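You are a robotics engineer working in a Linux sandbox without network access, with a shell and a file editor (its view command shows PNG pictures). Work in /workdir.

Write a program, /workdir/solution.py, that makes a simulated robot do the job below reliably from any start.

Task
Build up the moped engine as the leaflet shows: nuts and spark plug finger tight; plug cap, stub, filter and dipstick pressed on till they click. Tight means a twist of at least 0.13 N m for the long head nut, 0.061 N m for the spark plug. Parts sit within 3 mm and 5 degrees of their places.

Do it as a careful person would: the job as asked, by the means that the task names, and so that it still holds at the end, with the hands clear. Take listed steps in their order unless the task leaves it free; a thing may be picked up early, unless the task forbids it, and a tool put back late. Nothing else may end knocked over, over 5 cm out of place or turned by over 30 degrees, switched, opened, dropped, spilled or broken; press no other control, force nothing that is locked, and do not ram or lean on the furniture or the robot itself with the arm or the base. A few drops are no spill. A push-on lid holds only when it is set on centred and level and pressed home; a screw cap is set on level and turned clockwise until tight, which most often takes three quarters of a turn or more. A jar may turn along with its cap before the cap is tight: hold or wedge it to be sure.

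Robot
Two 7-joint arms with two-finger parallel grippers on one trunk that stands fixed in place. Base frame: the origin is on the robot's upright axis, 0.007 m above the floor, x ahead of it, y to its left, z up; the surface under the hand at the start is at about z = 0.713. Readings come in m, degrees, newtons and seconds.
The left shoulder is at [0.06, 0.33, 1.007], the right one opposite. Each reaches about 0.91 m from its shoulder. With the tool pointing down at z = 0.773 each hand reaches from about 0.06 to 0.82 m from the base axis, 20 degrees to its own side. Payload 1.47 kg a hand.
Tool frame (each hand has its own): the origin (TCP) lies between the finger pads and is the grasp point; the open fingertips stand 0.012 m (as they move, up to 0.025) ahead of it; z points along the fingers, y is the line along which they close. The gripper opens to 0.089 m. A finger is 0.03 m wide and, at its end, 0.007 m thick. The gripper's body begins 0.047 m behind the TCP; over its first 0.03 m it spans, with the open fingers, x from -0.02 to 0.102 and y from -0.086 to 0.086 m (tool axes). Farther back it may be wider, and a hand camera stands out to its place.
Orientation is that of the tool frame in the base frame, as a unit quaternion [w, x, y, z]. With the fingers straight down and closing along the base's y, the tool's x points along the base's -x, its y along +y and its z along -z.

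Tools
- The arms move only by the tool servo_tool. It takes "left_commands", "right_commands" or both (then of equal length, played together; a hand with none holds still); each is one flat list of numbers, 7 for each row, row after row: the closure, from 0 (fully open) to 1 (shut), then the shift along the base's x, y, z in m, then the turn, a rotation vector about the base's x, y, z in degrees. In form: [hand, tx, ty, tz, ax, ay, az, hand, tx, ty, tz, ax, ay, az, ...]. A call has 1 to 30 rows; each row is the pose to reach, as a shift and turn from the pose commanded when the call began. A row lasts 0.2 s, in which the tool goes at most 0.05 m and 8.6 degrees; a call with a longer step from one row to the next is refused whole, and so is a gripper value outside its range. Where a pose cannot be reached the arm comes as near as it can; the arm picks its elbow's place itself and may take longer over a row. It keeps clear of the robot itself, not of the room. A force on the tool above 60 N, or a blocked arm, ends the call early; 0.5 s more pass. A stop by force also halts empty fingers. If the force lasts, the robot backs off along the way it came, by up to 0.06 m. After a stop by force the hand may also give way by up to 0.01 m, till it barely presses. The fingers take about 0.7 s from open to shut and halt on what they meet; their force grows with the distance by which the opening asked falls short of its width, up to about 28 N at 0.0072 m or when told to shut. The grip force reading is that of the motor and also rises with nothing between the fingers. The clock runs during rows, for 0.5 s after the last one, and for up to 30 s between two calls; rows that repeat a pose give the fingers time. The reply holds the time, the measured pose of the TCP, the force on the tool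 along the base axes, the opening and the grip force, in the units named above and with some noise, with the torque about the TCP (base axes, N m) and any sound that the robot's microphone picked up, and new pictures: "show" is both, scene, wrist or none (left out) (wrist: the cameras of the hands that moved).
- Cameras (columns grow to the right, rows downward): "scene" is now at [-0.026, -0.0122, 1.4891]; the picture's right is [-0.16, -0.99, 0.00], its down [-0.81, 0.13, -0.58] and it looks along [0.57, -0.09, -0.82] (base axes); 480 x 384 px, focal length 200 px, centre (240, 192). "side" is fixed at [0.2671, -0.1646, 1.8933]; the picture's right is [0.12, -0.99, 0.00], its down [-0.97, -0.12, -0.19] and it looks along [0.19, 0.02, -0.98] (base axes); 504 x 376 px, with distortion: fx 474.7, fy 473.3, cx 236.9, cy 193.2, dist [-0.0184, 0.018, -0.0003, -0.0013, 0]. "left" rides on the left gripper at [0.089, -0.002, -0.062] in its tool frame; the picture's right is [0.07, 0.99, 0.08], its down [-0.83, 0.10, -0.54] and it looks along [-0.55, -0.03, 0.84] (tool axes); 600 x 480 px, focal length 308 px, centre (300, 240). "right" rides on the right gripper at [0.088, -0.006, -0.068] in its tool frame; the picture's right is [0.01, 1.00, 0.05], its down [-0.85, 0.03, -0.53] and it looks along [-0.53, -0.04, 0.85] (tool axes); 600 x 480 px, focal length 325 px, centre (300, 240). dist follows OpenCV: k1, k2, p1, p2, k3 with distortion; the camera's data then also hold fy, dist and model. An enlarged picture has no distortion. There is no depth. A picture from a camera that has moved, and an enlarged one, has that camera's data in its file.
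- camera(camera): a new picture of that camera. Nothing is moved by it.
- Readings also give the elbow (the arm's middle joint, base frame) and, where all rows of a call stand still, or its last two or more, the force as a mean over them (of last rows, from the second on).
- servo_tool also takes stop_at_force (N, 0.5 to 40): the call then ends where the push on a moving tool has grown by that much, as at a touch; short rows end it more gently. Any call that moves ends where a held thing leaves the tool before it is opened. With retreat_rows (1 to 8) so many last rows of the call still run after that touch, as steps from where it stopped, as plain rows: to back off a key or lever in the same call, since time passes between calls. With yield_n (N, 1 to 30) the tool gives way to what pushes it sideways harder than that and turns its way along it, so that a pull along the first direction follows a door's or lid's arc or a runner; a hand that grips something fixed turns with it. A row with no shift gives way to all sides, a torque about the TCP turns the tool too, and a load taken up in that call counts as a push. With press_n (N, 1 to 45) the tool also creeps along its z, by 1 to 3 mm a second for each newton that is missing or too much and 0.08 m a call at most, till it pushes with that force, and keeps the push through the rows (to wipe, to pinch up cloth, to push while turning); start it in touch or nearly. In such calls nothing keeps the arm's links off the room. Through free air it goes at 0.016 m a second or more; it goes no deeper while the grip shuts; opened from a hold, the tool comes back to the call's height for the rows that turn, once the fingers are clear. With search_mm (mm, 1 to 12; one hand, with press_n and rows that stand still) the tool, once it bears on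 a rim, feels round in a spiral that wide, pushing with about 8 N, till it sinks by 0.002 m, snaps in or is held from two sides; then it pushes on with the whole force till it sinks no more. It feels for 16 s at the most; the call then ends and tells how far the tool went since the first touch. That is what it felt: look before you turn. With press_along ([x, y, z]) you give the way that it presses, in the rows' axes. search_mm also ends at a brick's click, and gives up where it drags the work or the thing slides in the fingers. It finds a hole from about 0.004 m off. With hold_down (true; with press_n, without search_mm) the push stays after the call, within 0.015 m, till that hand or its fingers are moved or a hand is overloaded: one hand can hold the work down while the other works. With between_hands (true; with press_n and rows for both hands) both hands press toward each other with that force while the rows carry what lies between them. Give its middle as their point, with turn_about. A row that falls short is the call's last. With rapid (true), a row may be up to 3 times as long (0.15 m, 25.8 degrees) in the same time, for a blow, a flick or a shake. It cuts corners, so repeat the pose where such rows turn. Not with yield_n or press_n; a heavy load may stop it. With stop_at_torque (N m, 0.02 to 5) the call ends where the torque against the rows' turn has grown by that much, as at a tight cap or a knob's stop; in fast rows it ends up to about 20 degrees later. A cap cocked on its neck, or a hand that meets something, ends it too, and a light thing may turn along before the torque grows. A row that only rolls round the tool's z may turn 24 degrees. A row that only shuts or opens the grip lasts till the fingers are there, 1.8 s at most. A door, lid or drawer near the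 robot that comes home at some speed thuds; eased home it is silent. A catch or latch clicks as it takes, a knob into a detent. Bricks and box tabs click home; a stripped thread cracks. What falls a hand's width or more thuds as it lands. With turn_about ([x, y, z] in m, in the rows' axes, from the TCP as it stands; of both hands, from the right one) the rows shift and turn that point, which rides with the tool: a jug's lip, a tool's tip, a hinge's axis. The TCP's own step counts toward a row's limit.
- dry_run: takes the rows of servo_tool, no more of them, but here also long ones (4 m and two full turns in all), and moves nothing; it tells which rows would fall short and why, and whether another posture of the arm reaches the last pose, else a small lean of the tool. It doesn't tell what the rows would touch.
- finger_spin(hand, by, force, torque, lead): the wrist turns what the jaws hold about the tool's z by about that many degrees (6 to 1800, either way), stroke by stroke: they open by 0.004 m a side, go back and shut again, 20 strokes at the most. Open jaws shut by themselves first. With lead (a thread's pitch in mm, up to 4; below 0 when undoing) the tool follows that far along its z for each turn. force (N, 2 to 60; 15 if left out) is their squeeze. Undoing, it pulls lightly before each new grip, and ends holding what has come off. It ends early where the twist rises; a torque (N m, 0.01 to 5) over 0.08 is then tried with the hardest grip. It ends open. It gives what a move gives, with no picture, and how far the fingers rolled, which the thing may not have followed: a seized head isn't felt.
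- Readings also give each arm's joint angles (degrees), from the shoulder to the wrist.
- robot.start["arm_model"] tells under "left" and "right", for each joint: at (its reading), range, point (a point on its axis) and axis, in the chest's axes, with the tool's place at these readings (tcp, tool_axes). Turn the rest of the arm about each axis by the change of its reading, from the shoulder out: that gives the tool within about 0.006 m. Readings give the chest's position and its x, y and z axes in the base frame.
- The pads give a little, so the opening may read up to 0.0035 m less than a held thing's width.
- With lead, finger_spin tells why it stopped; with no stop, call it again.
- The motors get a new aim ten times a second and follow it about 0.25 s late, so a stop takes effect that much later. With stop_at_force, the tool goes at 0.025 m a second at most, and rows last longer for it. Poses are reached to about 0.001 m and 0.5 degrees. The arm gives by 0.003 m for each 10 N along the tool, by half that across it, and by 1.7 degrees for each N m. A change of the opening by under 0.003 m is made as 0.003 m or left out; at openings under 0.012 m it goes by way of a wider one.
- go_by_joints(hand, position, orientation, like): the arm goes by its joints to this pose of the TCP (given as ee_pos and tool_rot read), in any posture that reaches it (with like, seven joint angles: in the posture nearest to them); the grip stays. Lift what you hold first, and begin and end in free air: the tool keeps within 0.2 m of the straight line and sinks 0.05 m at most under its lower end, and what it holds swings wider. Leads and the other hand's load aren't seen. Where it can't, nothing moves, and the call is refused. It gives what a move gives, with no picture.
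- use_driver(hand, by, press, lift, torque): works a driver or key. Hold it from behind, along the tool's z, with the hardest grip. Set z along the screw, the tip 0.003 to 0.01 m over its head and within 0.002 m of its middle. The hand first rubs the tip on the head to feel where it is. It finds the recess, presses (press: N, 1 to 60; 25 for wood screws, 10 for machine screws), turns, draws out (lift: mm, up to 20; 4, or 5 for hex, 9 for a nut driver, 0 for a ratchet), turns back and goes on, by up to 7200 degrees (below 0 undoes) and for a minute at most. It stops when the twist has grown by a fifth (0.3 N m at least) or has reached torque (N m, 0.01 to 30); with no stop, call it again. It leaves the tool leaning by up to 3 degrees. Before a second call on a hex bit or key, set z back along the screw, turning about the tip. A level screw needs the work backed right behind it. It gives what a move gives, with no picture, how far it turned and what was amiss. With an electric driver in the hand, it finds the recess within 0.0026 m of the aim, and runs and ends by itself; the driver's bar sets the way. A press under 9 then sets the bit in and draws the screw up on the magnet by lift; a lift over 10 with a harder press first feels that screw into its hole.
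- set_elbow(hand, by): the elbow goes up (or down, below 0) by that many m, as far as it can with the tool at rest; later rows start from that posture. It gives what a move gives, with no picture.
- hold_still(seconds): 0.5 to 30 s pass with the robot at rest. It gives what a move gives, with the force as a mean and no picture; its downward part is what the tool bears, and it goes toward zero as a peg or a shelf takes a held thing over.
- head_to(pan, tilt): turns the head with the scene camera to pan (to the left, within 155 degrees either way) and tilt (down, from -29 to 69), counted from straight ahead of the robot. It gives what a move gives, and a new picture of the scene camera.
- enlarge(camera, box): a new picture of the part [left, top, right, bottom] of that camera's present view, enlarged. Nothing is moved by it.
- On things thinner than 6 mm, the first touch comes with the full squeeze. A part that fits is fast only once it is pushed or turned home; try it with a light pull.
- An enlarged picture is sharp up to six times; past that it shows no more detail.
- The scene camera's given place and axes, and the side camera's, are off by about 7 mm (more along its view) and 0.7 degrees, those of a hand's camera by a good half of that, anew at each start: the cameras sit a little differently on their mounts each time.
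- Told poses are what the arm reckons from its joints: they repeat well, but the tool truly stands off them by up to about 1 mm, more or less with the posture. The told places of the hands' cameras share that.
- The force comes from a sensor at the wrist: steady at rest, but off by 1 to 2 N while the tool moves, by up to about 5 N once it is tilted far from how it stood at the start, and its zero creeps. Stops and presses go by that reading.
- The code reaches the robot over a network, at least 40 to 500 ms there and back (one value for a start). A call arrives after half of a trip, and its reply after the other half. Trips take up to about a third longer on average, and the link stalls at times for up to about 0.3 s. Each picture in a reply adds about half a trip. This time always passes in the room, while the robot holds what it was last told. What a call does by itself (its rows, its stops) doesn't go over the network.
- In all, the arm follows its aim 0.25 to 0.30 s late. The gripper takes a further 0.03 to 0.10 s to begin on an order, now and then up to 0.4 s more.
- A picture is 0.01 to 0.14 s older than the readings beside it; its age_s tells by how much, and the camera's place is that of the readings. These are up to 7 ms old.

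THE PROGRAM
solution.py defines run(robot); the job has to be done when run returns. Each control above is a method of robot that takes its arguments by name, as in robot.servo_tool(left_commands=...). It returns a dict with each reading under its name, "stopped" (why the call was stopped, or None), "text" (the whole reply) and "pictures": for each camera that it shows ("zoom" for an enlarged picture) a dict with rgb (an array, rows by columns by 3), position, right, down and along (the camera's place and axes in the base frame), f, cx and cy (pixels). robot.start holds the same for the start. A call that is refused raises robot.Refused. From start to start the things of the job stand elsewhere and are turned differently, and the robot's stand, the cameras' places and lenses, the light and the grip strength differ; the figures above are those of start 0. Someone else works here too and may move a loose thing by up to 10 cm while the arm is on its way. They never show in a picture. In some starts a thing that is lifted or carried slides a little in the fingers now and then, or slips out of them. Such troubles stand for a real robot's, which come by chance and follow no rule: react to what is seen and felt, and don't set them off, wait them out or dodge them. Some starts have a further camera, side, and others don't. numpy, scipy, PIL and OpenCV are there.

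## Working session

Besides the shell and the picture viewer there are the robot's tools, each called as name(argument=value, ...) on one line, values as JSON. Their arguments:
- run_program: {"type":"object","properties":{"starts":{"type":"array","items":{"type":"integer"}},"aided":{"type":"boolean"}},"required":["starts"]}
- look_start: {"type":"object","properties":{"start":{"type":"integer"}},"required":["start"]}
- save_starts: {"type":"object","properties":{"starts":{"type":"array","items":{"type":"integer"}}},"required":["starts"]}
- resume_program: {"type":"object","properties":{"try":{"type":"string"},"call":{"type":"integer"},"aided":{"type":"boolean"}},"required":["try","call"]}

Start 0 reads:
time_s: 0.0
left_ee_pos: [0.3846, 0.0707, 1.0805]
left_tool_rot: [-0.002, 0.002, 1.0, 0.0]
left_wrist_force: [0.0, 0.0, 0.0]
left_torque: [0.0, 0.0, 0.0]
left_finger_gap: 0.0887
left_grasp_force: 0.1
left_joint angles: [37.0, -12.2, 1.4, 111.2, 0.4, 81.2, -141.8]
left_elbow: [0.0509, 0.3349, 1.3041]
right_ee_pos: [0.362, -0.3569, 1.0986]
right_tool_rot: [0.0, 0.001, 1.0, 0.0]
right_wrist_force: [0.0, 0.0, 0.0]
right_torque: [0.0, 0.0, 0.0]
right_finger_gap: 0.0887
right_grasp_force: 0.1
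right_joint angles: [72.7, -58.3, -41.2, 122.2, -35.4, 105.2, -142.5]
right_elbow: [0.025, -0.5579, 1.195]
chest position: [0.0, 0.0001, 1.0069]
chest axes: [[1.0, -0.0004, 0.0], [0.0004, 1.0, 0.0], [0.0, 0.0, 1.0]]
head pan, tilt: [-9.1, 54.8]
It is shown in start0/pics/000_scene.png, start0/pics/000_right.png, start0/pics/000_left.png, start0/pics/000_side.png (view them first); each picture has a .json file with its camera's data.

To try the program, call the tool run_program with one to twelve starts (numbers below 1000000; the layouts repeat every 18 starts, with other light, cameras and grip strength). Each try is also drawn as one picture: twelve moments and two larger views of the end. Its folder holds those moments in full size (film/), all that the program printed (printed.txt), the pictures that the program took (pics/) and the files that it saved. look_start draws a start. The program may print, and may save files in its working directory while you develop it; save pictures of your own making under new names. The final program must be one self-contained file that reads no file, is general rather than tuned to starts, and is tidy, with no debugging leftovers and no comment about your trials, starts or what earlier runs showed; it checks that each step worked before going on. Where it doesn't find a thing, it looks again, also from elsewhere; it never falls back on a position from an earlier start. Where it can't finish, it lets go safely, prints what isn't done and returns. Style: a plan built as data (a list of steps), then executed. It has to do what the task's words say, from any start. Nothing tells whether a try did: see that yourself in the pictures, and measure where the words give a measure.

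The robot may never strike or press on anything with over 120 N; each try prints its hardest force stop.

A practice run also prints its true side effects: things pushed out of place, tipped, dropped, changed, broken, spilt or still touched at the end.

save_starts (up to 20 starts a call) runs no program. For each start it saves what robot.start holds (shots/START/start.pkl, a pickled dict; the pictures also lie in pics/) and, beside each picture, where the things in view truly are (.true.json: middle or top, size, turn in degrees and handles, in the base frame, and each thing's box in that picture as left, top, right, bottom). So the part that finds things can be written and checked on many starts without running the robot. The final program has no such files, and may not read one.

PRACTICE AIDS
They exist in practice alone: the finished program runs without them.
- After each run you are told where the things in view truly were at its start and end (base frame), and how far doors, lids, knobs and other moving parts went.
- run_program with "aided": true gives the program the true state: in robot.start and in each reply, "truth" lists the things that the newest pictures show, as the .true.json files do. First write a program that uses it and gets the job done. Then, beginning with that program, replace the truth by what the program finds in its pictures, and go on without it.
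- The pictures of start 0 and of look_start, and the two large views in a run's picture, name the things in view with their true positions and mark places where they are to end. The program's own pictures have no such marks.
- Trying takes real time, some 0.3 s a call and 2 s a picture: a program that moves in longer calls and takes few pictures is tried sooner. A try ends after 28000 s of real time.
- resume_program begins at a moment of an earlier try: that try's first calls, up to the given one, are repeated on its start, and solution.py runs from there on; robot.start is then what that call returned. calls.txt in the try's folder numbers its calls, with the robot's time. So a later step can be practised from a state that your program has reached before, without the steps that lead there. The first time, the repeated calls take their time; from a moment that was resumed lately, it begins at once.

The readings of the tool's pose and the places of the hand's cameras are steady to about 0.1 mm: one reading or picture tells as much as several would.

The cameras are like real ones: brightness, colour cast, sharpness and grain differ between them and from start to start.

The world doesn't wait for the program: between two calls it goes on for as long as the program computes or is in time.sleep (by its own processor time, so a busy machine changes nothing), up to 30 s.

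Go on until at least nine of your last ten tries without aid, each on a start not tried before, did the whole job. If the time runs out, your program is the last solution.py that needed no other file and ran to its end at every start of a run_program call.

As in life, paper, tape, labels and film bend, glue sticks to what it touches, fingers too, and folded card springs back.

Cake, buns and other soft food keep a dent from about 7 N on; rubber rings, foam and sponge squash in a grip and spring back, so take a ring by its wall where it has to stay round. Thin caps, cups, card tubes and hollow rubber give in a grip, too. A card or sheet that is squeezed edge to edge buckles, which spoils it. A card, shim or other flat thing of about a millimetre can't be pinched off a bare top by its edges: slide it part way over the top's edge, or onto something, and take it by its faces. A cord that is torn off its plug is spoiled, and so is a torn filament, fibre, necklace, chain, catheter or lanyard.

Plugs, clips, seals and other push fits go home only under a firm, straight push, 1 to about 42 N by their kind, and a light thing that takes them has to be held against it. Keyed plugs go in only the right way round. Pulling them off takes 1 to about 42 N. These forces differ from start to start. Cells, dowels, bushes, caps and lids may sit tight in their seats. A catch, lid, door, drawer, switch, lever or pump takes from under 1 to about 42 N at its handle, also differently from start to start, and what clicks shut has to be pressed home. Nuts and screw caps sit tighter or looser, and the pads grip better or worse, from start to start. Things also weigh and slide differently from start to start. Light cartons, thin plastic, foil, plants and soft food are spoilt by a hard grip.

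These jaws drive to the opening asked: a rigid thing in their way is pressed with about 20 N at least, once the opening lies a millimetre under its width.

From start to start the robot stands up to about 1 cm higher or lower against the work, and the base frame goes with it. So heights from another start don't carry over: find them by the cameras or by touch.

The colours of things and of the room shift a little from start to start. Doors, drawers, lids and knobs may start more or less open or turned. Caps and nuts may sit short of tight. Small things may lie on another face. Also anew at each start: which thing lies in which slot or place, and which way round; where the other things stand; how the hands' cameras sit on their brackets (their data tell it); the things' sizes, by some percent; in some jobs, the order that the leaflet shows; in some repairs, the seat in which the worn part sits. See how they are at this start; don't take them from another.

```bash
cd /workdir; ls -laR . | head -60; cat start0/pics/*.json; nproc; free -g; python3 -V
```

```text
.:
total 16
drwxr-xr-x  4 agent agent 4096 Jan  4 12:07 .
drwxr-xr-x 22 root  root  4096 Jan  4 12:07 ..
drwxr-xr-x  2 agent agent 4096 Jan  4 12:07 pics
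drwxr-xr-x  3 agent agent 4096 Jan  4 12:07 start0

./pics:
total 8
drwxr-xr-x 2 agent agent 4096 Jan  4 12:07 .
drwxr-xr-x 4 agent agent 4096 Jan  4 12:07 ..

./start0:
total 12
drwxr-xr-x 3 agent agent 4096 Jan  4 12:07 .
drwxr-xr-x 4 agent agent 4096 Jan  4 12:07 ..
drwxr-xr-x 2 agent agent 4096 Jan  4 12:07 pics

./start0/pics:
total 1552
drwxr-xr-x 2 agent agent   4096 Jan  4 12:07 .
drwxr-xr-x 3 agent agent   4096 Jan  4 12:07 ..
-rw-r--r-- 1 agent agent    199 Jan  1  1970 000_left.json
-rw-r--r-- 1 agent agent 449896 Jan  1  1970 000_left.png
-rw-r--r-- 1 agent agent    200 Jan  1  1970 000_right.json
-rw-r--r-- 1 agent agent 473167 Jan  1  1970 000_right.png
-rw-r--r-- 1 agent agent    199 Jan  1  1970 000_scene.json
-rw-r--r-- 1 agent agent 310373 Jan  1  1970 000_scene.png
-rw-r--r-- 1 agent agent    276 Jan  1  1970 000_side.json
-rw-r--r-- 1 agent agent 326575 Jan  1  1970 000_side.png
{"position": [0.2975, 0.0696, 1.1438], "right": [-0.0648, 0.9945, -0.0833], "down": [0.8344, 0.0998, 0.542], "along": [0.5474, -0.0345, -0.8362], "f": 308.4, "cx": 300.0, "cy": 240.0, "age_s": 0.045}{"position": [0.2746, -0.3616, 1.166], "right": [-0.0077, 0.9988, -0.0488], "down": [0.8475, 0.0324, 0.5298], "along": [0.5308, -0.0373, -0.8466], "f": 324.6, "cx": 300.0, "cy": 240.0, "age_s": 0.025}{"position": [-0.026, -0.0122, 1.4891], "right": [-0.1582, -0.9874, 0.0], "down": [-0.807, 0.1293, -0.5762], "along": [0.5689, -0.0912, -0.8173], "f": 199.9, "cx": 240.0, "cy": 192.0, "age_s": 0.022}{"position": [0.2671, -0.1646, 1.8933], "right": [0.1227, -0.9924, 0.0], "down": [-0.9746, -0.1205, -0.1886], "along": [0.1872, 0.0231, -0.982], "f": 474.7, "cx": 236.9, "cy": 193.2, "fy": 473.3, "dist": [-0.0184, 0.018, -0.0003, -0.0013, 0], "model": "radial", "age_s": 0.03}2
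               total        used        free      shared  buff/cache   available
Mem:               3           0           3           0           0           3
Swap:              0           0           0
Python 3.13.15
```

View /workdir/start0/pics/000_scene.png

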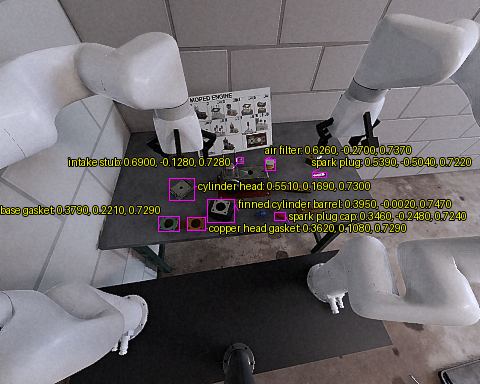

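View /workdir/start0/pics/000_right.png

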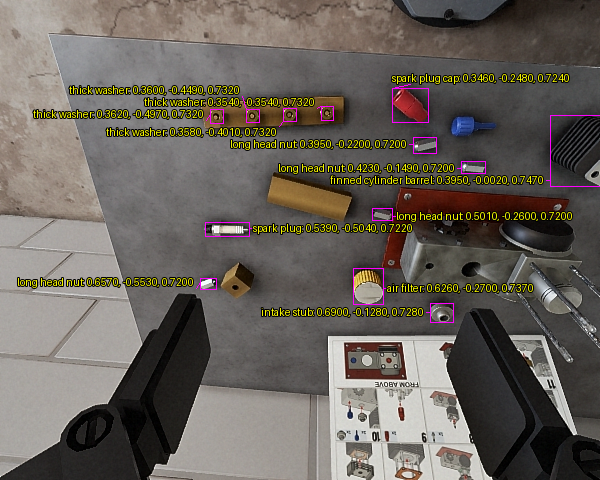

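View /workdir/start0/pics/000_left.png

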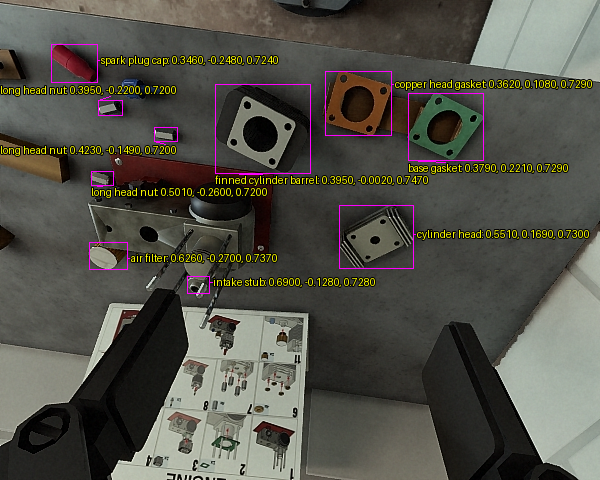

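View /workdir/start0/pics/000_side.png

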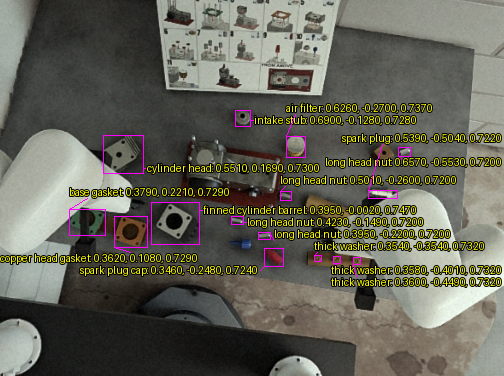

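save_starts(starts=[0,1,2,3,4,5,6,7,8,9,10,11,12,13,14,15,16,17])

```text
shots/0: start.pkl, pics/000_scene.true.json, pics/000_right.true.json, pics/000_left.true.json, pics/000_side.true.json
shots/1: start.pkl, pics/000_scene.true.json, pics/000_right.true.json, pics/000_left.true.json, pics/000_side.true.json
shots/2: start.pkl, pics/000_scene.true.json, pics/000_right.true.json, pics/000_left.true.json, pics/000_side.true.json
shots/3: start.pkl, pics/000_scene.true.json, pics/000_right.true.json, pics/000_left.true.json, pics/000_side.true.json
shots/4: start.pkl, pics/000_scene.true.json, pics/000_right.true.json, pics/000_left.true.json, pics/000_side.true.json
shots/5: start.pkl, pics/000_scene.true.json, pics/000_right.true.json, pics/000_left.true.json, pics/000_side.true.json
shots/6: start.pkl, pics/000_scene.true.json, pics/000_right.true.json, pics/000_left.true.json, pics/000_side.true.json
shots/7: start.pkl, pics/000_scene.true.json, pics/000_right.true.json, pics/000_left.true.json, pics/000_side.true.json
shots/8: start.pkl, pics/000_scene.true.json, pics/000_right.true.json, pics/000_left.true.json, pics/000_side.true.json
shots/9: start.pkl, pics/000_scene.true.json, pics/000_right.true.json, pics/000_left.true.json, pics/000_side.true.json
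shots/10: start.pkl, pics/000_scene.true.json, pics/000_right.true.json, pics/000_left.true.json, pics/000_side.true.json
shots/11: start.pkl, pics/000_scene.true.json, pics/000_right.true.json, pics/000_left.true.json, pics/000_side.true.json
shots/12: start.pkl, pics/000_scene.true.json, pics/000_right.true.json, pics/000_left.true.json, pics/000_side.true.json
shots/13: start.pkl, pics/000_scene.true.json, pics/000_right.true.json, pics/000_left.true.json, pics/000_side.true.json
shots/14: start.pkl, pics/000_scene.true.json, pics/000_right.true.json, pics/000_left.true.json, pics/000_side.true.json
shots/15: start.pkl, pics/000_scene.true.json, pics/000_right.true.json, pics/000_left.true.json, pics/000_side.true.json
shots/16: start.pkl, pics/000_scene.true.json, pics/000_right.true.json, pics/000_left.true.json, pics/000_side.true.json
shots/17: start.pkl, pics/000_scene.true.json, pics/000_right.true.json, pics/000_left.true.json, pics/000_side.true.json
```

```bash
cd /workdir; ls -R shots | head -40; python3 -c "
import pickle
d=pickle.load(open('shots/0/start.pkl','rb'))
for k,v in d.items():
    if k=='pictures':
        for c,p in v.items(): print(c,{a:(b if a!='rgb' else b.shape) for a,b in p.items()})
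    else: print(k,v)
"; cat shots/0/pics/*side.true.json; pip list 2>/dev/null
```

```text
shots:
0
1
10
11
12
13
14
15
16
17
2
3
4
5
6
7
8
9

shots/0:
pics
start.pkl

shots/0/pics:
000_left.json
000_left.png
000_left.true.json
000_right.json
000_right.png
000_right.true.json
000_scene.json
000_scene.png
000_scene.true.json
000_side.json
000_side.png
000_side.true.json

shots/1:
pics
stopped None
text time_s: 0.0
left_ee_pos: [0.3846, 0.0707, 1.0805]
left_tool_rot: [-0.002, 0.002, 1.0, 0.0]
left_wrist_force: [0.0, 0.0, 0.0]
left_torque: [0.0, 0.0, 0.0]
left_finger_gap: 0.0887
left_grasp_force: 0.1
left_joint angles: [37.0, -12.2, 1.4, 111.2, 0.4, 81.2, -141.8]
left_elbow: [0.0509, 0.3349, 1.3041]
right_ee_pos: [0.362, -0.3569, 1.0986]
right_tool_rot: [0.0, 0.001, 1.0, 0.0]
right_wrist_force: [0.0, 0.0, 0.0]
right_torque: [0.0, 0.0, 0.0]
right_finger_gap: 0.0887
right_grasp_force: 0.1
right_joint angles: [72.7, -58.3, -41.2, 122.2, -35.4, 105.2, -142.5]
right_elbow: [0.025, -0.5579, 1.195]
chest position: [0.0, 0.0001, 1.0069]
chest axes: [[1.0, -0.0004, 0.0], [0.0004, 1.0, 0.0], [0.0, 0.0, 1.0]]
head pan, tilt: [-9.1, 54.8]
time_s 0.0
left_ee_pos [0.3846, 0.0707, 1.0805]
left_tool_rot [-0.002, 0.002, 1.0, 0.0]
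left_wrist_force [0.0, 0.0, 0.0]
left_torque [0.0, 0.0, 0.0]
left_finger_gap 0.0887
left_grasp_force 0.1
left_joint angles [37.0, -12.2, 1.4, 111.2, 0.4, 81.2, -141.8]
left_elbow [0.0509, 0.3349, 1.3041]
right_ee_pos [0.362, -0.3569, 1.0986]
right_tool_rot [0.0, 0.001, 1.0, 0.0]
right_wrist_force [0.0, 0.0, 0.0]
right_torque [0.0, 0.0, 0.0]
right_finger_gap 0.0887
right_grasp_force 0.1
right_joint angles [72.7, -58.3, -41.2, 122.2, -35.4, 105.2, -142.5]
right_elbow [0.025, -0.5579, 1.195]
chest position [0.0, 0.0001, 1.0069]
chest axes [[1.0, -0.0004, 0.0], [0.0004, 1.0, 0.0], [0.0, 0.0, 1.0]]
head pan, tilt [-9.1, 54.8]
scene {'position': array([-0.026 , -0.0122,  1.4891]), 'right': array([-0.1582, -0.9874,  0.    ]), 'down': array([-0.807 ,  0.1293, -0.5762]), 'along': array([ 0.5689, -0.0912, -0.8173]), 'f': 199.9, 'cx': 240.0, 'cy': 192.0, 'age_s': 0.022, 'rgb': (384, 480, 3)}
right {'position': array([ 0.2746, -0.3616,  1.166 ]), 'right': array([-0.0077,  0.9988, -0.0488]), 'down': array([0.8475, 0.0324, 0.5298]), 'along': array([ 0.5308, -0.0373, -0.8466]), 'f': 324.6, 'cx': 300.0, 'cy': 240.0, 'age_s': 0.025, 'rgb': (480, 600, 3)}
left {'position': array([0.2975, 0.0696, 1.1438]), 'right': array([-0.0648,  0.9945, -0.0833]), 'down': array([0.8344, 0.0998, 0.542 ]), 'along': array([ 0.5474, -0.0345, -0.8362]), 'f': 308.4, 'cx': 300.0, 'cy': 240.0, 'age_s': 0.045, 'rgb': (480, 600, 3)}
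side {'position': array([ 0.2671, -0.1646,  1.8933]), 'right': array([ 0.1227, -0.9924,  0.    ]), 'down': array([-0.9746, -0.1205, -0.1886]), 'along': array([ 0.1872,  0.0231, -0.982 ]), 'f': 474.7, 'cx': 236.9, 'cy': 193.2, 'fy': 473.3, 'dist': array([-0.0184,  0.018 , -0.0003, -0.0013,  0.    ]), 'model': 'radial', 'age_s': 0.03, 'rgb': (376, 504, 3)}
arm_model {'left': {'at': [36.96, -12.17, 1.41, 111.16, 0.37, 81.16, -141.85], 'range': [[-175.0, 175.0], [-116.0, 118.0], [-175.0, 175.0], [-3.0, 181.0], [-175.0, 175.0], [-95.0, 178.0], [-175.0, 175.0]], 'point': [[0.06, 0.33, 0.0], [0.06, 0.33, 0.0], [0.0107, 0.3671, 0.2864], [0.0509, 0.3353, 0.2975], [0.3256, 0.1178, 0.3205], [0.3256, 0.1178, 0.3205], [0.385, 0.0708, 0.2233]], 'axis': [[0.0, 0.0, -1.0], [0.6013, 0.799, 0.0], [0.1684, -0.1267, -0.9775], [0.6203, 0.7844, 0.0052], [-0.7752, 0.612, 0.1563], [0.6195, 0.785, -0.0012], [0.0028, -0.0007, 1.0]], 'slides': [False, False, False, False, False, False, False], 'tcp': [0.3846, 0.0709, 0.0735], 'tool_axes': [[-1.0, 0.0022, 0.0028], [0.0022, 1.0, 0.0006], [-0.0028, 0.0007, -1.0]]}, 'right': {'at': [72.7, -58.27, -41.16, 122.18, -35.44, 105.16, -142.5], 'range': [[-175.0, 175.0], [-116.0, 118.0], [-175.0, 175.0], [-3.0, 181.0], [-175.0, 175.0], [-95.0, 178.0], [-175.0, 175.0]], 'point': [[0.06, -0.33, 0.0], [0.06, -0.33, 0.0], [-0.0141, -0.5679, 0.1541], [0.0251, -0.5584, 0.1877], [0.3017, -0.4032, 0.3383], [0.3017, -0.4032, 0.3383], [0.3621, -0.3569, 0.2414]], 'axis': [[0.0, 0.0, 1.0], [-0.9547, 0.2974, 0.0], [-0.253, -0.812, 0.5259], [-0.6158, 0.5544, 0.5598], [0.7663, 0.5867, 0.2619], [-0.608, 0.794, 0.0003], [0.0002, 0.0006, -1.0]], 'slides': [False, False, False, False, False, False, False], 'tcp': [0.3621, -0.3568, 0.0916], 'tool_axes': [[-1.0, 0.0011, -0.0002],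 [0.0011, 1.0, 0.0006], [0.0002, 0.0006, -1.0]]}}
{"time_s": 0.0, "things": [{"name": "base gasket", "centre": [0.379, 0.221, 0.729], "size": [0.071, 0.06, 0.002], "yaw": 72.0, "tilt": 0, "foot_top_z": [0.728, 0.73], "box": [69, 209, 105, 235]}, {"name": "finned cylinder barrel", "centre": [0.395, -0.002, 0.747], "size": [0.1, 0.063, 0.069], "yaw": 68.0, "tilt": 0, "foot_top_z": [0.713, 0.782], "box": [151, 202, 199, 244]}, {"name": "copper head gasket", "centre": [0.362, 0.108, 0.729], "size": [0.067, 0.06, 0.002], "yaw": -100.0, "tilt": 0, "foot_top_z": [0.728, 0.73], "box": [114, 216, 147, 247]}, {"name": "cylinder head", "centre": [0.551, 0.169, 0.73], "size": [0.099, 0.063, 0.033], "yaw": 130.0, "tilt": 0, "foot_top_z": [0.713, 0.746], "box": [103, 135, 143, 173]}, {"name": "thick washer", "centre": [0.354, -0.354, 0.732], "size": [0.016, 0.016, 0.004], "yaw": -71.0, "tilt": 0, "foot_top_z": [0.73, 0.734], "box": [314, 255, 321, 261]}, {"name": "thick washer", "centre": [0.358, -0.401, 0.732], "size": [0.016, 0.016, 0.004], "yaw": -102.0, "tilt": 0, "foot_top_z": [0.73, 0.734], "box": [333, 256, 340, 263]}, {"name": "thick washer", "centre": [0.36, -0.449, 0.732], "size": [0.016, 0.016, 0.004], "yaw": -68.0, "tilt": 0, "foot_top_z": [0.73, 0.734], "box": [353, 257, 360, 264]}, {"name": "thick washer", "centre": [0.362, -0.497, 0.732], "size": [0.016, 0.016, 0.004], "yaw": -72.0, "tilt": 0, "foot_top_z": [0.73, 0.734]}, {"name": "long head nut", "centre": [0.501, -0.26, 0.72], "size": [0.014, 0.016, 0.028], "yaw": 113.0, "tilt": 90, "foot_top_z": [0.713, 0.727], "box": [280, 191, 291, 200]}, {"name": "long head nut", "centre": [0.423, -0.149, 0.72], "size": [0.014, 0.016, 0.028], "yaw": -57.0, "tilt": 90, "foot_top_z": [0.713, 0.727], "box": [231, 216, 243, 224]}, {"name":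 "long head nut", "centre": [0.657, -0.553, 0.72], "size": [0.014, 0.016, 0.028], "yaw": -27.0, "tilt": 90, "foot_top_z": [0.713, 0.727], "box": [398, 147, 410, 156]}, {"name": "long head nut", "centre": [0.395, -0.22, 0.72], "size": [0.014, 0.016, 0.028], "yaw": -37.0, "tilt": 90, "foot_top_z": [0.713, 0.727], "box": [258, 232, 270, 239]}, {"name": "spark plug", "centre": [0.539, -0.504, 0.722], "size": [0.023, 0.02, 0.069], "yaw": 178.0, "tilt": 95, "foot_top_z": [0.709, 0.735], "box": [368, 190, 397, 198]}, {"name": "spark plug cap", "centre": [0.346, -0.248, 0.724], "size": [0.021, 0.021, 0.046], "yaw": 56.0, "tilt": 90, "foot_top_z": [0.713, 0.734], "box": [264, 248, 283, 266]}, {"name": "intake stub", "centre": [0.69, -0.128, 0.728], "size": [0.038, 0.038, 0.03], "yaw": -50.0, "tilt": 0, "foot_top_z": [0.713, 0.743], "box": [235, 110, 250, 126]}, {"name": "air filter", "centre": [0.626, -0.27, 0.737], "size": [0.046, 0.046, 0.048], "yaw": 147.0, "tilt": 0, "foot_top_z": [0.713, 0.761], "box": [286, 136, 305, 157]}]}
```

```bash
cd /workdir; python3 -c "
import numpy, scipy, cv2, PIL
print(numpy.__version__, scipy.__version__, cv2.__version__, PIL.__version__)
import importlib
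for m in ['torch','sklearn','matplotlib','numba','mujoco','skimage','jax']:
    try: importlib.import_module(m); print(m,'yes')
    except Exception as e: print(m,'no')
"; which gcc g++ cc clang
mkdir -p tmp; python3 -c "
from PIL import Image
for k in range(2):
    W=Image.new('RGB',(504*3,376*3))
    for i in range(9):
        im=Image.open(f'shots/{k*9+i}/pics/000_side.png'); print(im.size)
        W.paste(im,((i%3)*504,(i//3)*376))
    W.save(f'tmp/side{k}.png')
"
cat > solution.py <<'E'
import numpy as np
def run(robot):
    r=robot.head_to(pan=0,tilt=42)
    r=robot.enlarge(camera='side',box=[150,0,330,110])
    r=robot.enlarge(camera='scene',box=[200,130,330,230])
    r=robot.enlarge(camera='right',box=[320,330,600,480])
    r=robot.enlarge(camera='left',box=[60,290,320,480])
    print(r['text'])
E
```

```text
2.3.5 1.16.1 4.12.0 12.3.0
torch no
sklearn no
matplotlib no
numba no
mujoco yes
skimage no
jax no
(504, 376)
(504, 376)
(504, 376)
(504, 376)
(504, 376)
(504, 376)
(504, 376)
(504, 376)
(504, 376)
(504, 376)
(504, 376)
(504, 376)
(504, 376)
(504, 376)
(504, 376)
(504, 376)
(504, 376)
(504, 376)which: no gcc in (/usr/local/sbin:/usr/local/bin:/usr/sbin:/usr/bin:/sbin:/bin)
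which: no g++ in (/usr/local/sbin:/usr/local/bin:/usr/sbin:/usr/bin:/sbin:/bin)
which: no cc in (/usr/local/sbin:/usr/local/bin:/usr/sbin:/usr/bin:/sbin:/bin)
which: no clang in (/usr/local/sbin:/usr/local/bin:/usr/sbin:/usr/bin:/sbin:/bin)
```

run_program(starts=[0], aided=true)

```text
start 0: the program ran to its end; ended at 3 s after 5 calls; force stops 0; side effects: none; picture: runs/002_start0/film.png
truly, at the start (base frame, m): base gasket middle [0.379, 0.221, 0.729], turned 72.0 degrees; finned cylinder barrel middle [0.395, -0.002, 0.747], turned 68.0 degrees; copper head gasket middle [0.362, 0.108, 0.729], turned -100.0 degrees; cylinder head middle [0.551, 0.169, 0.73], turned 130.0 degrees; thick washer middle [0.354, -0.354, 0.732], turned -71.0 degrees; thick washer middle [0.358, -0.401, 0.732], turned -102.0 degrees; thick washer middle [0.36, -0.449, 0.732], turned -68.0 degrees; thick washer middle [0.362, -0.497, 0.732], turned -72.0 degrees; long head nut middle [0.501, -0.26, 0.72], turned 113.0 degrees; long head nut middle [0.423, -0.149, 0.72], turned -57.0 degrees; long head nut middle [0.657, -0.553, 0.72], turned -27.0 degrees; long head nut middle [0.395, -0.22, 0.72], turned -37.0 degrees; spark plug middle [0.539, -0.504, 0.722], turned 178.0 degrees; spark plug cap middle [0.346, -0.248, 0.724], turned 56.0 degrees; intake stub middle [0.69, -0.128, 0.728], turned -50.0 degrees; air filter middle [0.626, -0.27, 0.737], turned 147.0 degrees
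truly, at the end (base frame, m): base gasket middle [0.379, 0.221, 0.729], turned 72.0 degrees; finned cylinder barrel middle [0.395, -0.002, 0.747], turned 68.0 degrees; copper head gasket middle [0.362, 0.108, 0.729], turned -100.0 degrees; cylinder head middle [0.551, 0.169, 0.73], turned 130.0 degrees; thick washer middle [0.354, -0.354, 0.732], turned -71.0 degrees; thick washer middle [0.358, -0.401, 0.732], turned -102.0 degrees; thick washer middle [0.36, -0.449, 0.732], turned -68.0 degrees; thick washer middle [0.362, -0.497, 0.732], turned -72.0 degrees; long head nut middle [0.501, -0.26, 0.72], turned 113.0 degrees; long head nut middle [0.423, -0.149, 0.72], turned -57.0 degrees; long head nut middle [0.657, -0.553, 0.72], turned -27.0 degrees; long head nut middle [0.395, -0.22, 0.72], turned -37.0 degrees; spark plug middle [0.539, -0.504, 0.722], turned 178.0 degrees; spark plug cap middle [0.346, -0.248, 0.724], turned 56.0 degrees; intake stub middle [0.69, -0.128, 0.728], turned -50.0 degrees; air filter middle [0.626, -0.27, 0.737], turned 147.0 degrees
2.31 times; it has an f, cx and cy of its own
```

View /workdir/tmp/side0.png

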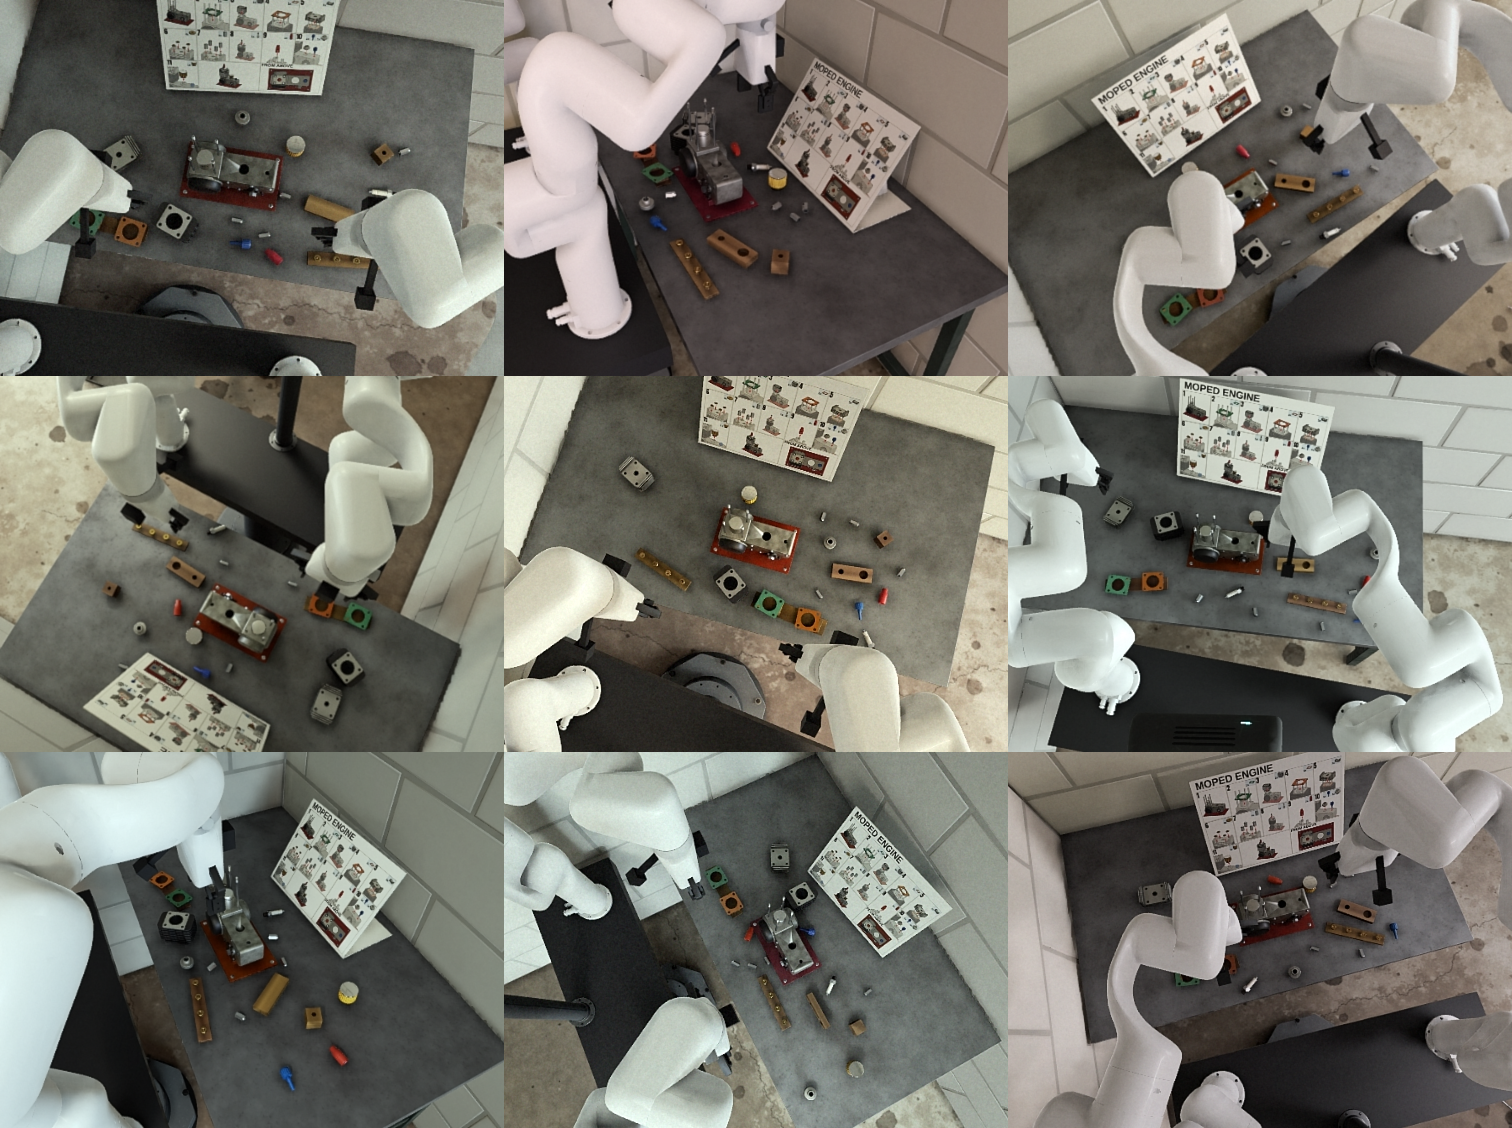

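View /workdir/tmp/side1.png

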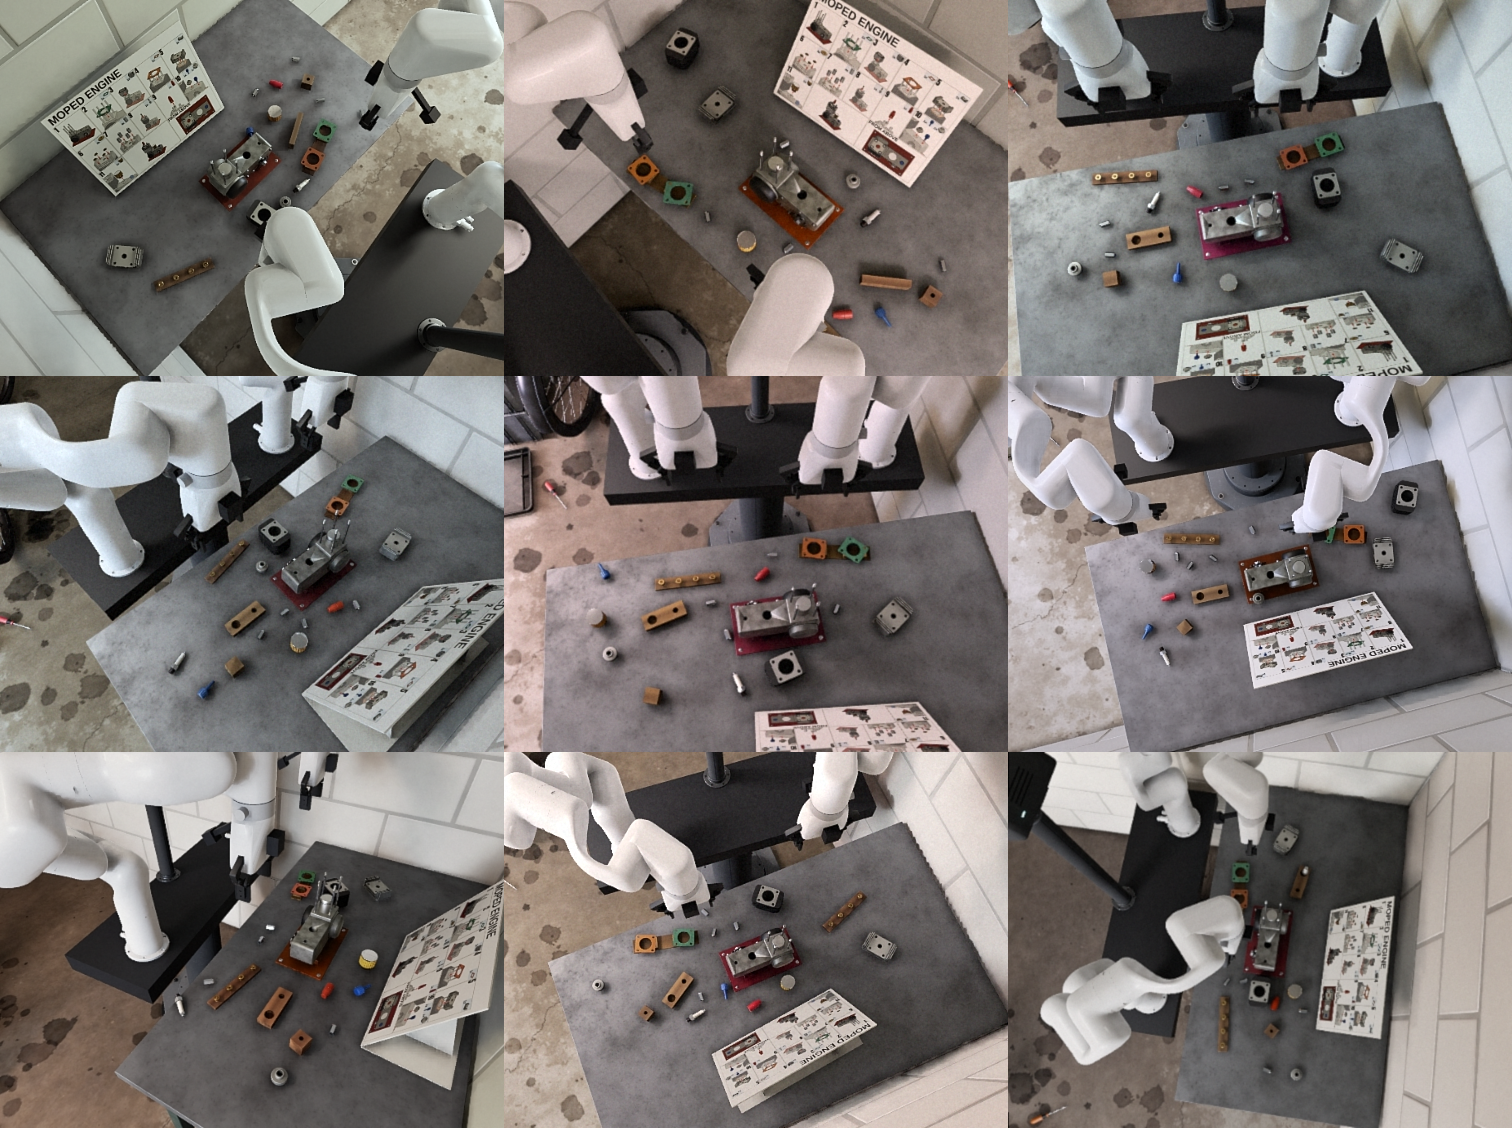

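```bash
cd /workdir; ls -R runs/002_start0; cat runs/002_start0/calls.txt; cat runs/002_start0/printed.txt
```

```text
runs/002_start0:
calls.txt
film
film.png
pics
printed.txt
solution.py

runs/002_start0/film:
00_0s.png
01_0s.png
02_0s.png
03_1s.png
04_1s.png
05_1s.png
06_1s.png
07_1s.png
08_1s.png
09_3s.png
10_3s.png
11_3s.png

runs/002_start0/pics:
000_left.json
000_left.png
000_right.json
000_right.png
000_scene.json
000_scene.png
000_side.json
000_side.png
001_scene.json
001_scene.png
002_zoom.json
002_zoom.png
003_zoom.json
003_zoom.png
004_zoom.json
004_zoom.png
005_zoom.json
005_zoom.png
1 1.3 s head_to
2 1.7 s enlarge
3 2.1 s enlarge
4 2.5 s enlarge
5 2.9 s enlarge
2.31 times; it has an f, cx and cy of its own
```

View /workdir/runs/002_start0/film.png

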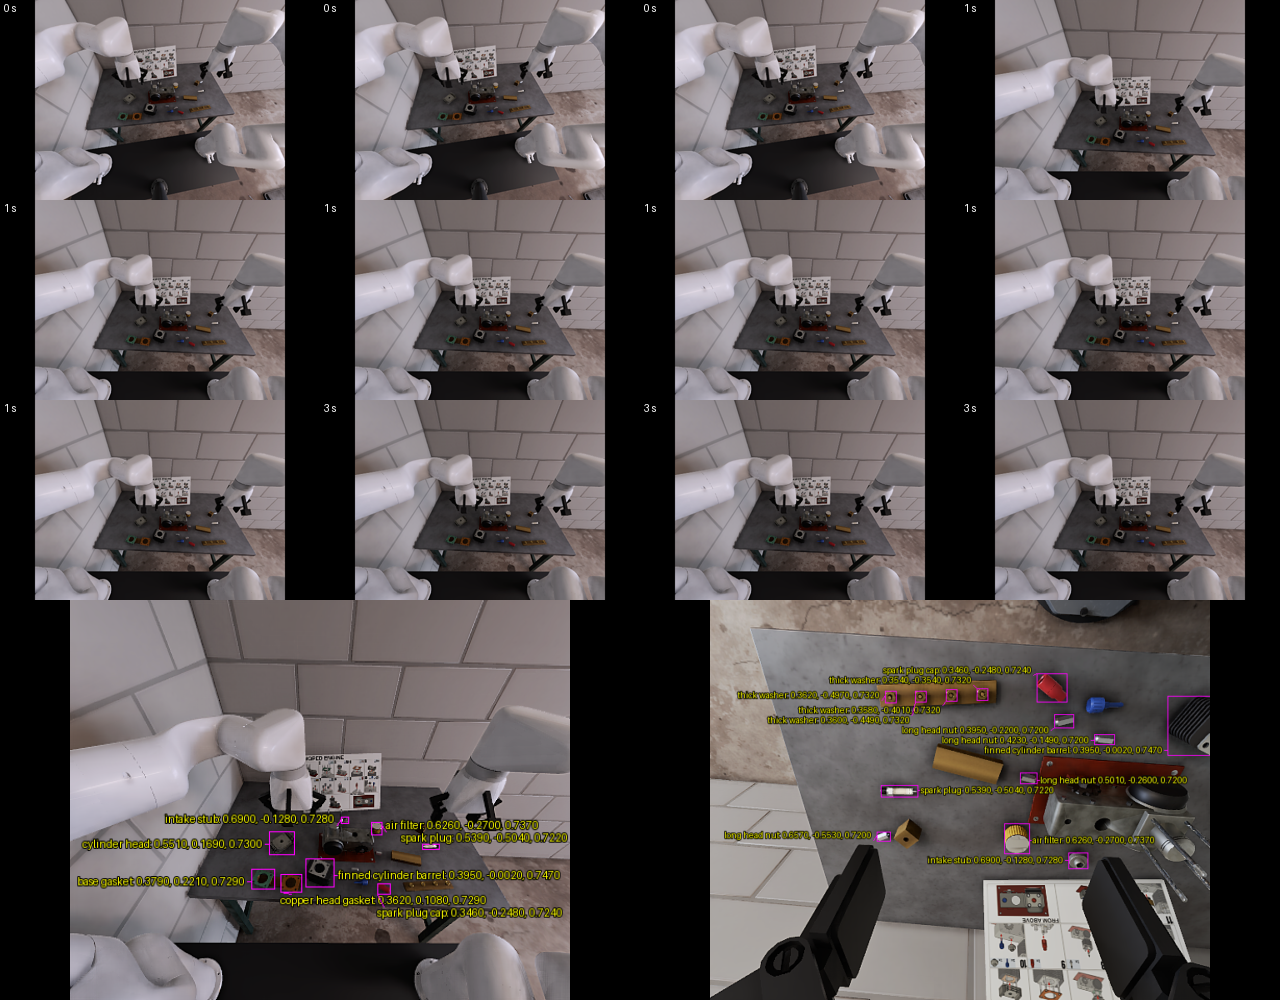

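```bash
cd /workdir; mkdir -p dev; cat > dev/base0.py <<'E'
import numpy as np, cv2, pickle
from scipy.spatial.transform import Rotation as Rot
def unit(v):
    v=np.asarray(v,float); return v/np.linalg.norm(v)
def q2R(q): return Rot.from_quat([q[1],q[2],q[3],q[0]]).as_matrix()
def Rz(a): return Rot.from_euler('z',a,degrees=True).as_matrix()
def Rv(ax,a): return Rot.from_rotvec(unit(ax)*a,degrees=True).as_matrix()
DOWN=np.diag([-1.,1,-1])
class Arm:
    def __init__(s,robot,name):
        s.robot=robot; s.name=name; r=robot.start
        s.p=np.array(r[name+'_ee_pos']); s.R=q2R(r[name+'_tool_rot']); s.g=0.
        c=r['pictures'][name]
        s.cp=s.R.T@(c['position']-s.p); s.cR=s.R.T@np.array([c['right'],c['down'],c['along']]).T
    def go(s,p=None,R=None,g=None,step=0.045,rstep=8.,hold=0,**kw):
        p=s.p if p is None else np.array(p,float); R=s.R if R is None else R
        if g is not None: s.g=g
        while True:
            d=p-s.p; rv=Rot.from_matrix(R@s.R.T).as_rotvec(degrees=True)
            n=int(max(1,np.ceil(np.linalg.norm(d)/step),np.ceil(np.linalg.norm(rv)/rstep)))
            m=min(n,30-hold); rows=[]
            for i in list(range(1,m+1))+[m]*hold: rows+=[s.g,*(d*i/n),*(rv*i/n)]
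            r=s.robot.servo_tool(**{s.name+'_commands':[float(x) for x in rows]},**kw)
            s.r=r
            if r['stopped'] or kw.get('press_n'):
                print('STOP',r['stopped']); s.p=np.array(r[s.name+'_ee_pos']); return r
            s.p=s.p+d*m/n; s.R=Rot.from_rotvec(rv*m/n,degrees=True).as_matrix()@s.R
            if m==n: break
        print(s.name,'err',np.round((np.array(r[s.name+'_ee_pos'])-s.p)*1000,1),np.round(Rot.from_matrix(q2R(r[s.name+'_tool_rot'])@s.R.T).as_rotvec(degrees=True),2),r[s.name+'_joint angles'])
        return r
    def look(s,target,R,dist,**kw):
        a=R@s.cR[:,2]
        return s.go(np.array(target)-a*dist-R@s.cp,R,**kw)
E
cat dev/base0.py > solution.py; cat >> solution.py <<'E'
def run(robot):
    L=Arm(robot,'left'); R=Arm(robot,'right')
    print(robot.start['truth'])
    L.go([0.35,0.35,1.08])
    r=R.go([0.55,-0.13,1.05],Rv([0,1,0],-20)@DOWN,hold=2,show='both')
    print(r['text'])
    print(r.keys())
    robot.enlarge(camera='right',box=[150,60,450,300])
    R.go([0.35,-0.45,1.08],DOWN)
    r=robot.head_to(pan=-8,tilt=40)
    robot.enlarge(camera='scene',box=[190,140,290,220])
    r=robot.head_to(pan=-8,tilt=56)
    robot.enlarge(camera='scene',box=[120,96,360,288])
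    robot.enlarge(camera='scene',box=[200,160,280,224])
E
```

```text
(no output)
```

run_program(starts=[0], aided=true)

```text
start 0: the program ran to its end; ended at 13 s after 9 calls; force stops 0; side effects: none; picture: runs/003_start0/film.png
truly, at the start (base frame, m): base gasket middle [0.379, 0.221, 0.729], turned 72.0 degrees; finned cylinder barrel middle [0.395, -0.002, 0.747], turned 68.0 degrees; copper head gasket middle [0.362, 0.108, 0.729], turned -100.0 degrees; cylinder head middle [0.551, 0.169, 0.73], turned 130.0 degrees; thick washer middle [0.354, -0.354, 0.732], turned -71.0 degrees; thick washer middle [0.358, -0.401, 0.732], turned -102.0 degrees; thick washer middle [0.36, -0.449, 0.732], turned -68.0 degrees; thick washer middle [0.362, -0.497, 0.732], turned -72.0 degrees; long head nut middle [0.501, -0.26, 0.72], turned 113.0 degrees; long head nut middle [0.423, -0.149, 0.72], turned -57.0 degrees; long head nut middle [0.657, -0.553, 0.72], turned -27.0 degrees; long head nut middle [0.395, -0.22, 0.72], turned -37.0 degrees; spark plug middle [0.539, -0.504, 0.722], turned 178.0 degrees; spark plug cap middle [0.346, -0.248, 0.724], turned 56.0 degrees; intake stub middle [0.69, -0.128, 0.728], turned -50.0 degrees; air filter middle [0.626, -0.27, 0.737], turned 147.0 degrees
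truly, at the end (base frame, m): base gasket middle [0.379, 0.221, 0.729], turned 72.0 degrees; finned cylinder barrel middle [0.395, -0.002, 0.747], turned 68.0 degrees; copper head gasket middle [0.362, 0.108, 0.729], turned -100.0 degrees; cylinder head middle [0.551, 0.169, 0.73], turned 130.0 degrees; thick washer middle [0.354, -0.354, 0.732], turned -71.0 degrees; thick washer middle [0.358, -0.401, 0.732], turned -102.0 degrees; thick washer middle [0.36, -0.449, 0.732], turned -68.0 degrees; thick washer middle [0.362, -0.497, 0.732], turned -72.0 degrees; long head nut middle [0.501, -0.26, 0.72], turned 113.0 degrees; long head nut middle [0.423, -0.149, 0.72], turned -57.0 degrees; long head nut middle [0.657, -0.553, 0.72], turned -27.0 degrees; long head nut middle [0.395, -0.22, 0.72], turned -37.0 degrees; spark plug middle [0.539, -0.504, 0.722], turned 178.0 degrees; spark plug cap middle [0.346, -0.248, 0.724], turned 56.0 degrees; intake stub middle [0.69, -0.128, 0.728], turned -50.0 degrees; air filter middle [0.626, -0.27, 0.737], turned 147.0 degrees
0, 'tilt': 90, 'foot_top_z': [0.713, 0.727]}, {'name': 'long head nut', 'centre': [0.395, -0.22, 0.72], 'size': [0.014, 0.016, 0.028], 'yaw': -37.0, 'tilt': 90, 'foot_top_z': [0.713, 0.727]}, {'name': 'spark plug', 'centre': [0.539, -0.504, 0.722], 'size': [0.023, 0.02, 0.069], 'yaw': 178.0, 'tilt': 95, 'foot_top_z': [0.709, 0.735]}, {'name': 'spark plug cap', 'centre': [0.346, -0.248, 0.724], 'size': [0.021, 0.021, 0.046], 'yaw': 56.0, 'tilt': 90, 'foot_top_z': [0.713, 0.734]}, {'name': 'intake stub', 'centre': [0.69, -0.128, 0.728], 'size': [0.038, 0.038, 0.03], 'yaw': -50.0, 'tilt': 0, 'foot_top_z': [0.713, 0.743]}, {'name': 'air filter', 'centre': [0.626, -0.27, 0.737], 'size': [0.046, 0.046, 0.048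], 'yaw': 147.0, 'tilt': 0, 'foot_top_z': [0.713, 0.761]}]
STOP stopped in row 6 (left hand): the arm was blocked (forearm on something outside); the commanded pose is now the measured one
right err [0.4 0.2 0. ] [ 0.13  0.3  -0.09] [111.4, -22.2, -75.6, 111.7, -37.3, 61.3, -131.4]
time_s: 5.3
left_ee_pos: [0.3623, 0.2529, 1.078]
left_tool_rot: [-0.002, 0.002, 1.0, 0.0]
left_wrist_force: [-0.1, 0.3, 0.2]
left_mean force: [-0.22, 0.24, 0.19]
left_torque: [-0.04, -0.01, 0.0]
left_finger_gap: 0.0887
left_grasp_force: 0.0
left_joint angles: [25.7, -32.7, -8.3, 128.0, -4.4, 84.5, -161.0]
left_elbow: [-0.0399, 0.3859, 1.2821]
right_ee_pos: [0.5504, -0.1298, 1.05]
right_tool_rot: [0.171, 0.001, 0.985, 0.001]
right_wrist_force: [1.0, 0.0, -0.2]
right_mean force: [1.7, 0.78, -0.42]
right_torque: [0.01, 0.13, -0.02]
right_finger_gap: 0.0887
right_grasp_force: 0.1
right_joint angles: [111.4, -22.2, -75.6, 111.7, -37.3, 61.3, -131.4]
right_elbow: [0.143, -0.4031, 1.283]
right joints allow a turn about the tool's z of: [320.0, -60.0]
chest position: [0.0, 0.0001, 1.0069]
chest axes: [[1.0, 0.0, 0.0], [0.0, 1.0, 0.0], [0.0, 0.0, 1.0]]
head pan, tilt: [-9.1, 54.8]
stops so far: 1
dict_keys(['stopped', 'text', 'time_s', 'left_ee_pos', 'left_tool_rot', 'left_wrist_force', 'left_mean force', 'left_torque', 'left_finger_gap', 'left_grasp_force', 'left_joint angles', 'left_elbow', 'right_ee_pos', 'right_tool_rot', 'right_wrist_force', 'right_mean force', 'right_torque', 'right_finger_gap', 'right_grasp_force', 'right_joint angles', 'right_elbow', "right joints allow a turn about the tool's z of", 'chest position', 'chest axes', 'head pan, tilt', 'stops so far', 'truth', 'pictures'])
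right err [-0.5  0.5 -0.1] [ 0.23 -0.46  0.23] [62.4, -64.6, -44.0, 123.7, -41.2, 107.1, -155.1]
```

```bash
cd /workdir; ls runs/003_start0/pics; python3 -c "
from PIL import Image
import glob
for f in sorted(glob.glob('runs/003_start0/pics/*.png')): print(f,Image.open(f).size)
"
```

```text
000_left.json
000_left.png
000_right.json
000_right.png
000_scene.json
000_scene.png
000_side.json
000_side.png
002_right.json
002_right.png
002_scene.json
002_scene.png
003_zoom.json
003_zoom.png
005_scene.json
005_scene.png
006_zoom.json
006_zoom.png
007_scene.json
007_scene.png
008_zoom.json
008_zoom.png
009_zoom.json
009_zoom.png
runs/003_start0/pics/000_left.png (600, 480)
runs/003_start0/pics/000_right.png (600, 480)
runs/003_start0/pics/000_scene.png (480, 384)
runs/003_start0/pics/000_side.png (504, 376)
runs/003_start0/pics/002_right.png (600, 480)
runs/003_start0/pics/002_scene.png (480, 384)
runs/003_start0/pics/003_zoom.png (600, 480)
runs/003_start0/pics/005_scene.png (480, 384)
runs/003_start0/pics/006_zoom.png (480, 384)
runs/003_start0/pics/007_scene.png (480, 384)
runs/003_start0/pics/008_zoom.png (480, 384)
runs/003_start0/pics/009_zoom.png (480, 384)
```

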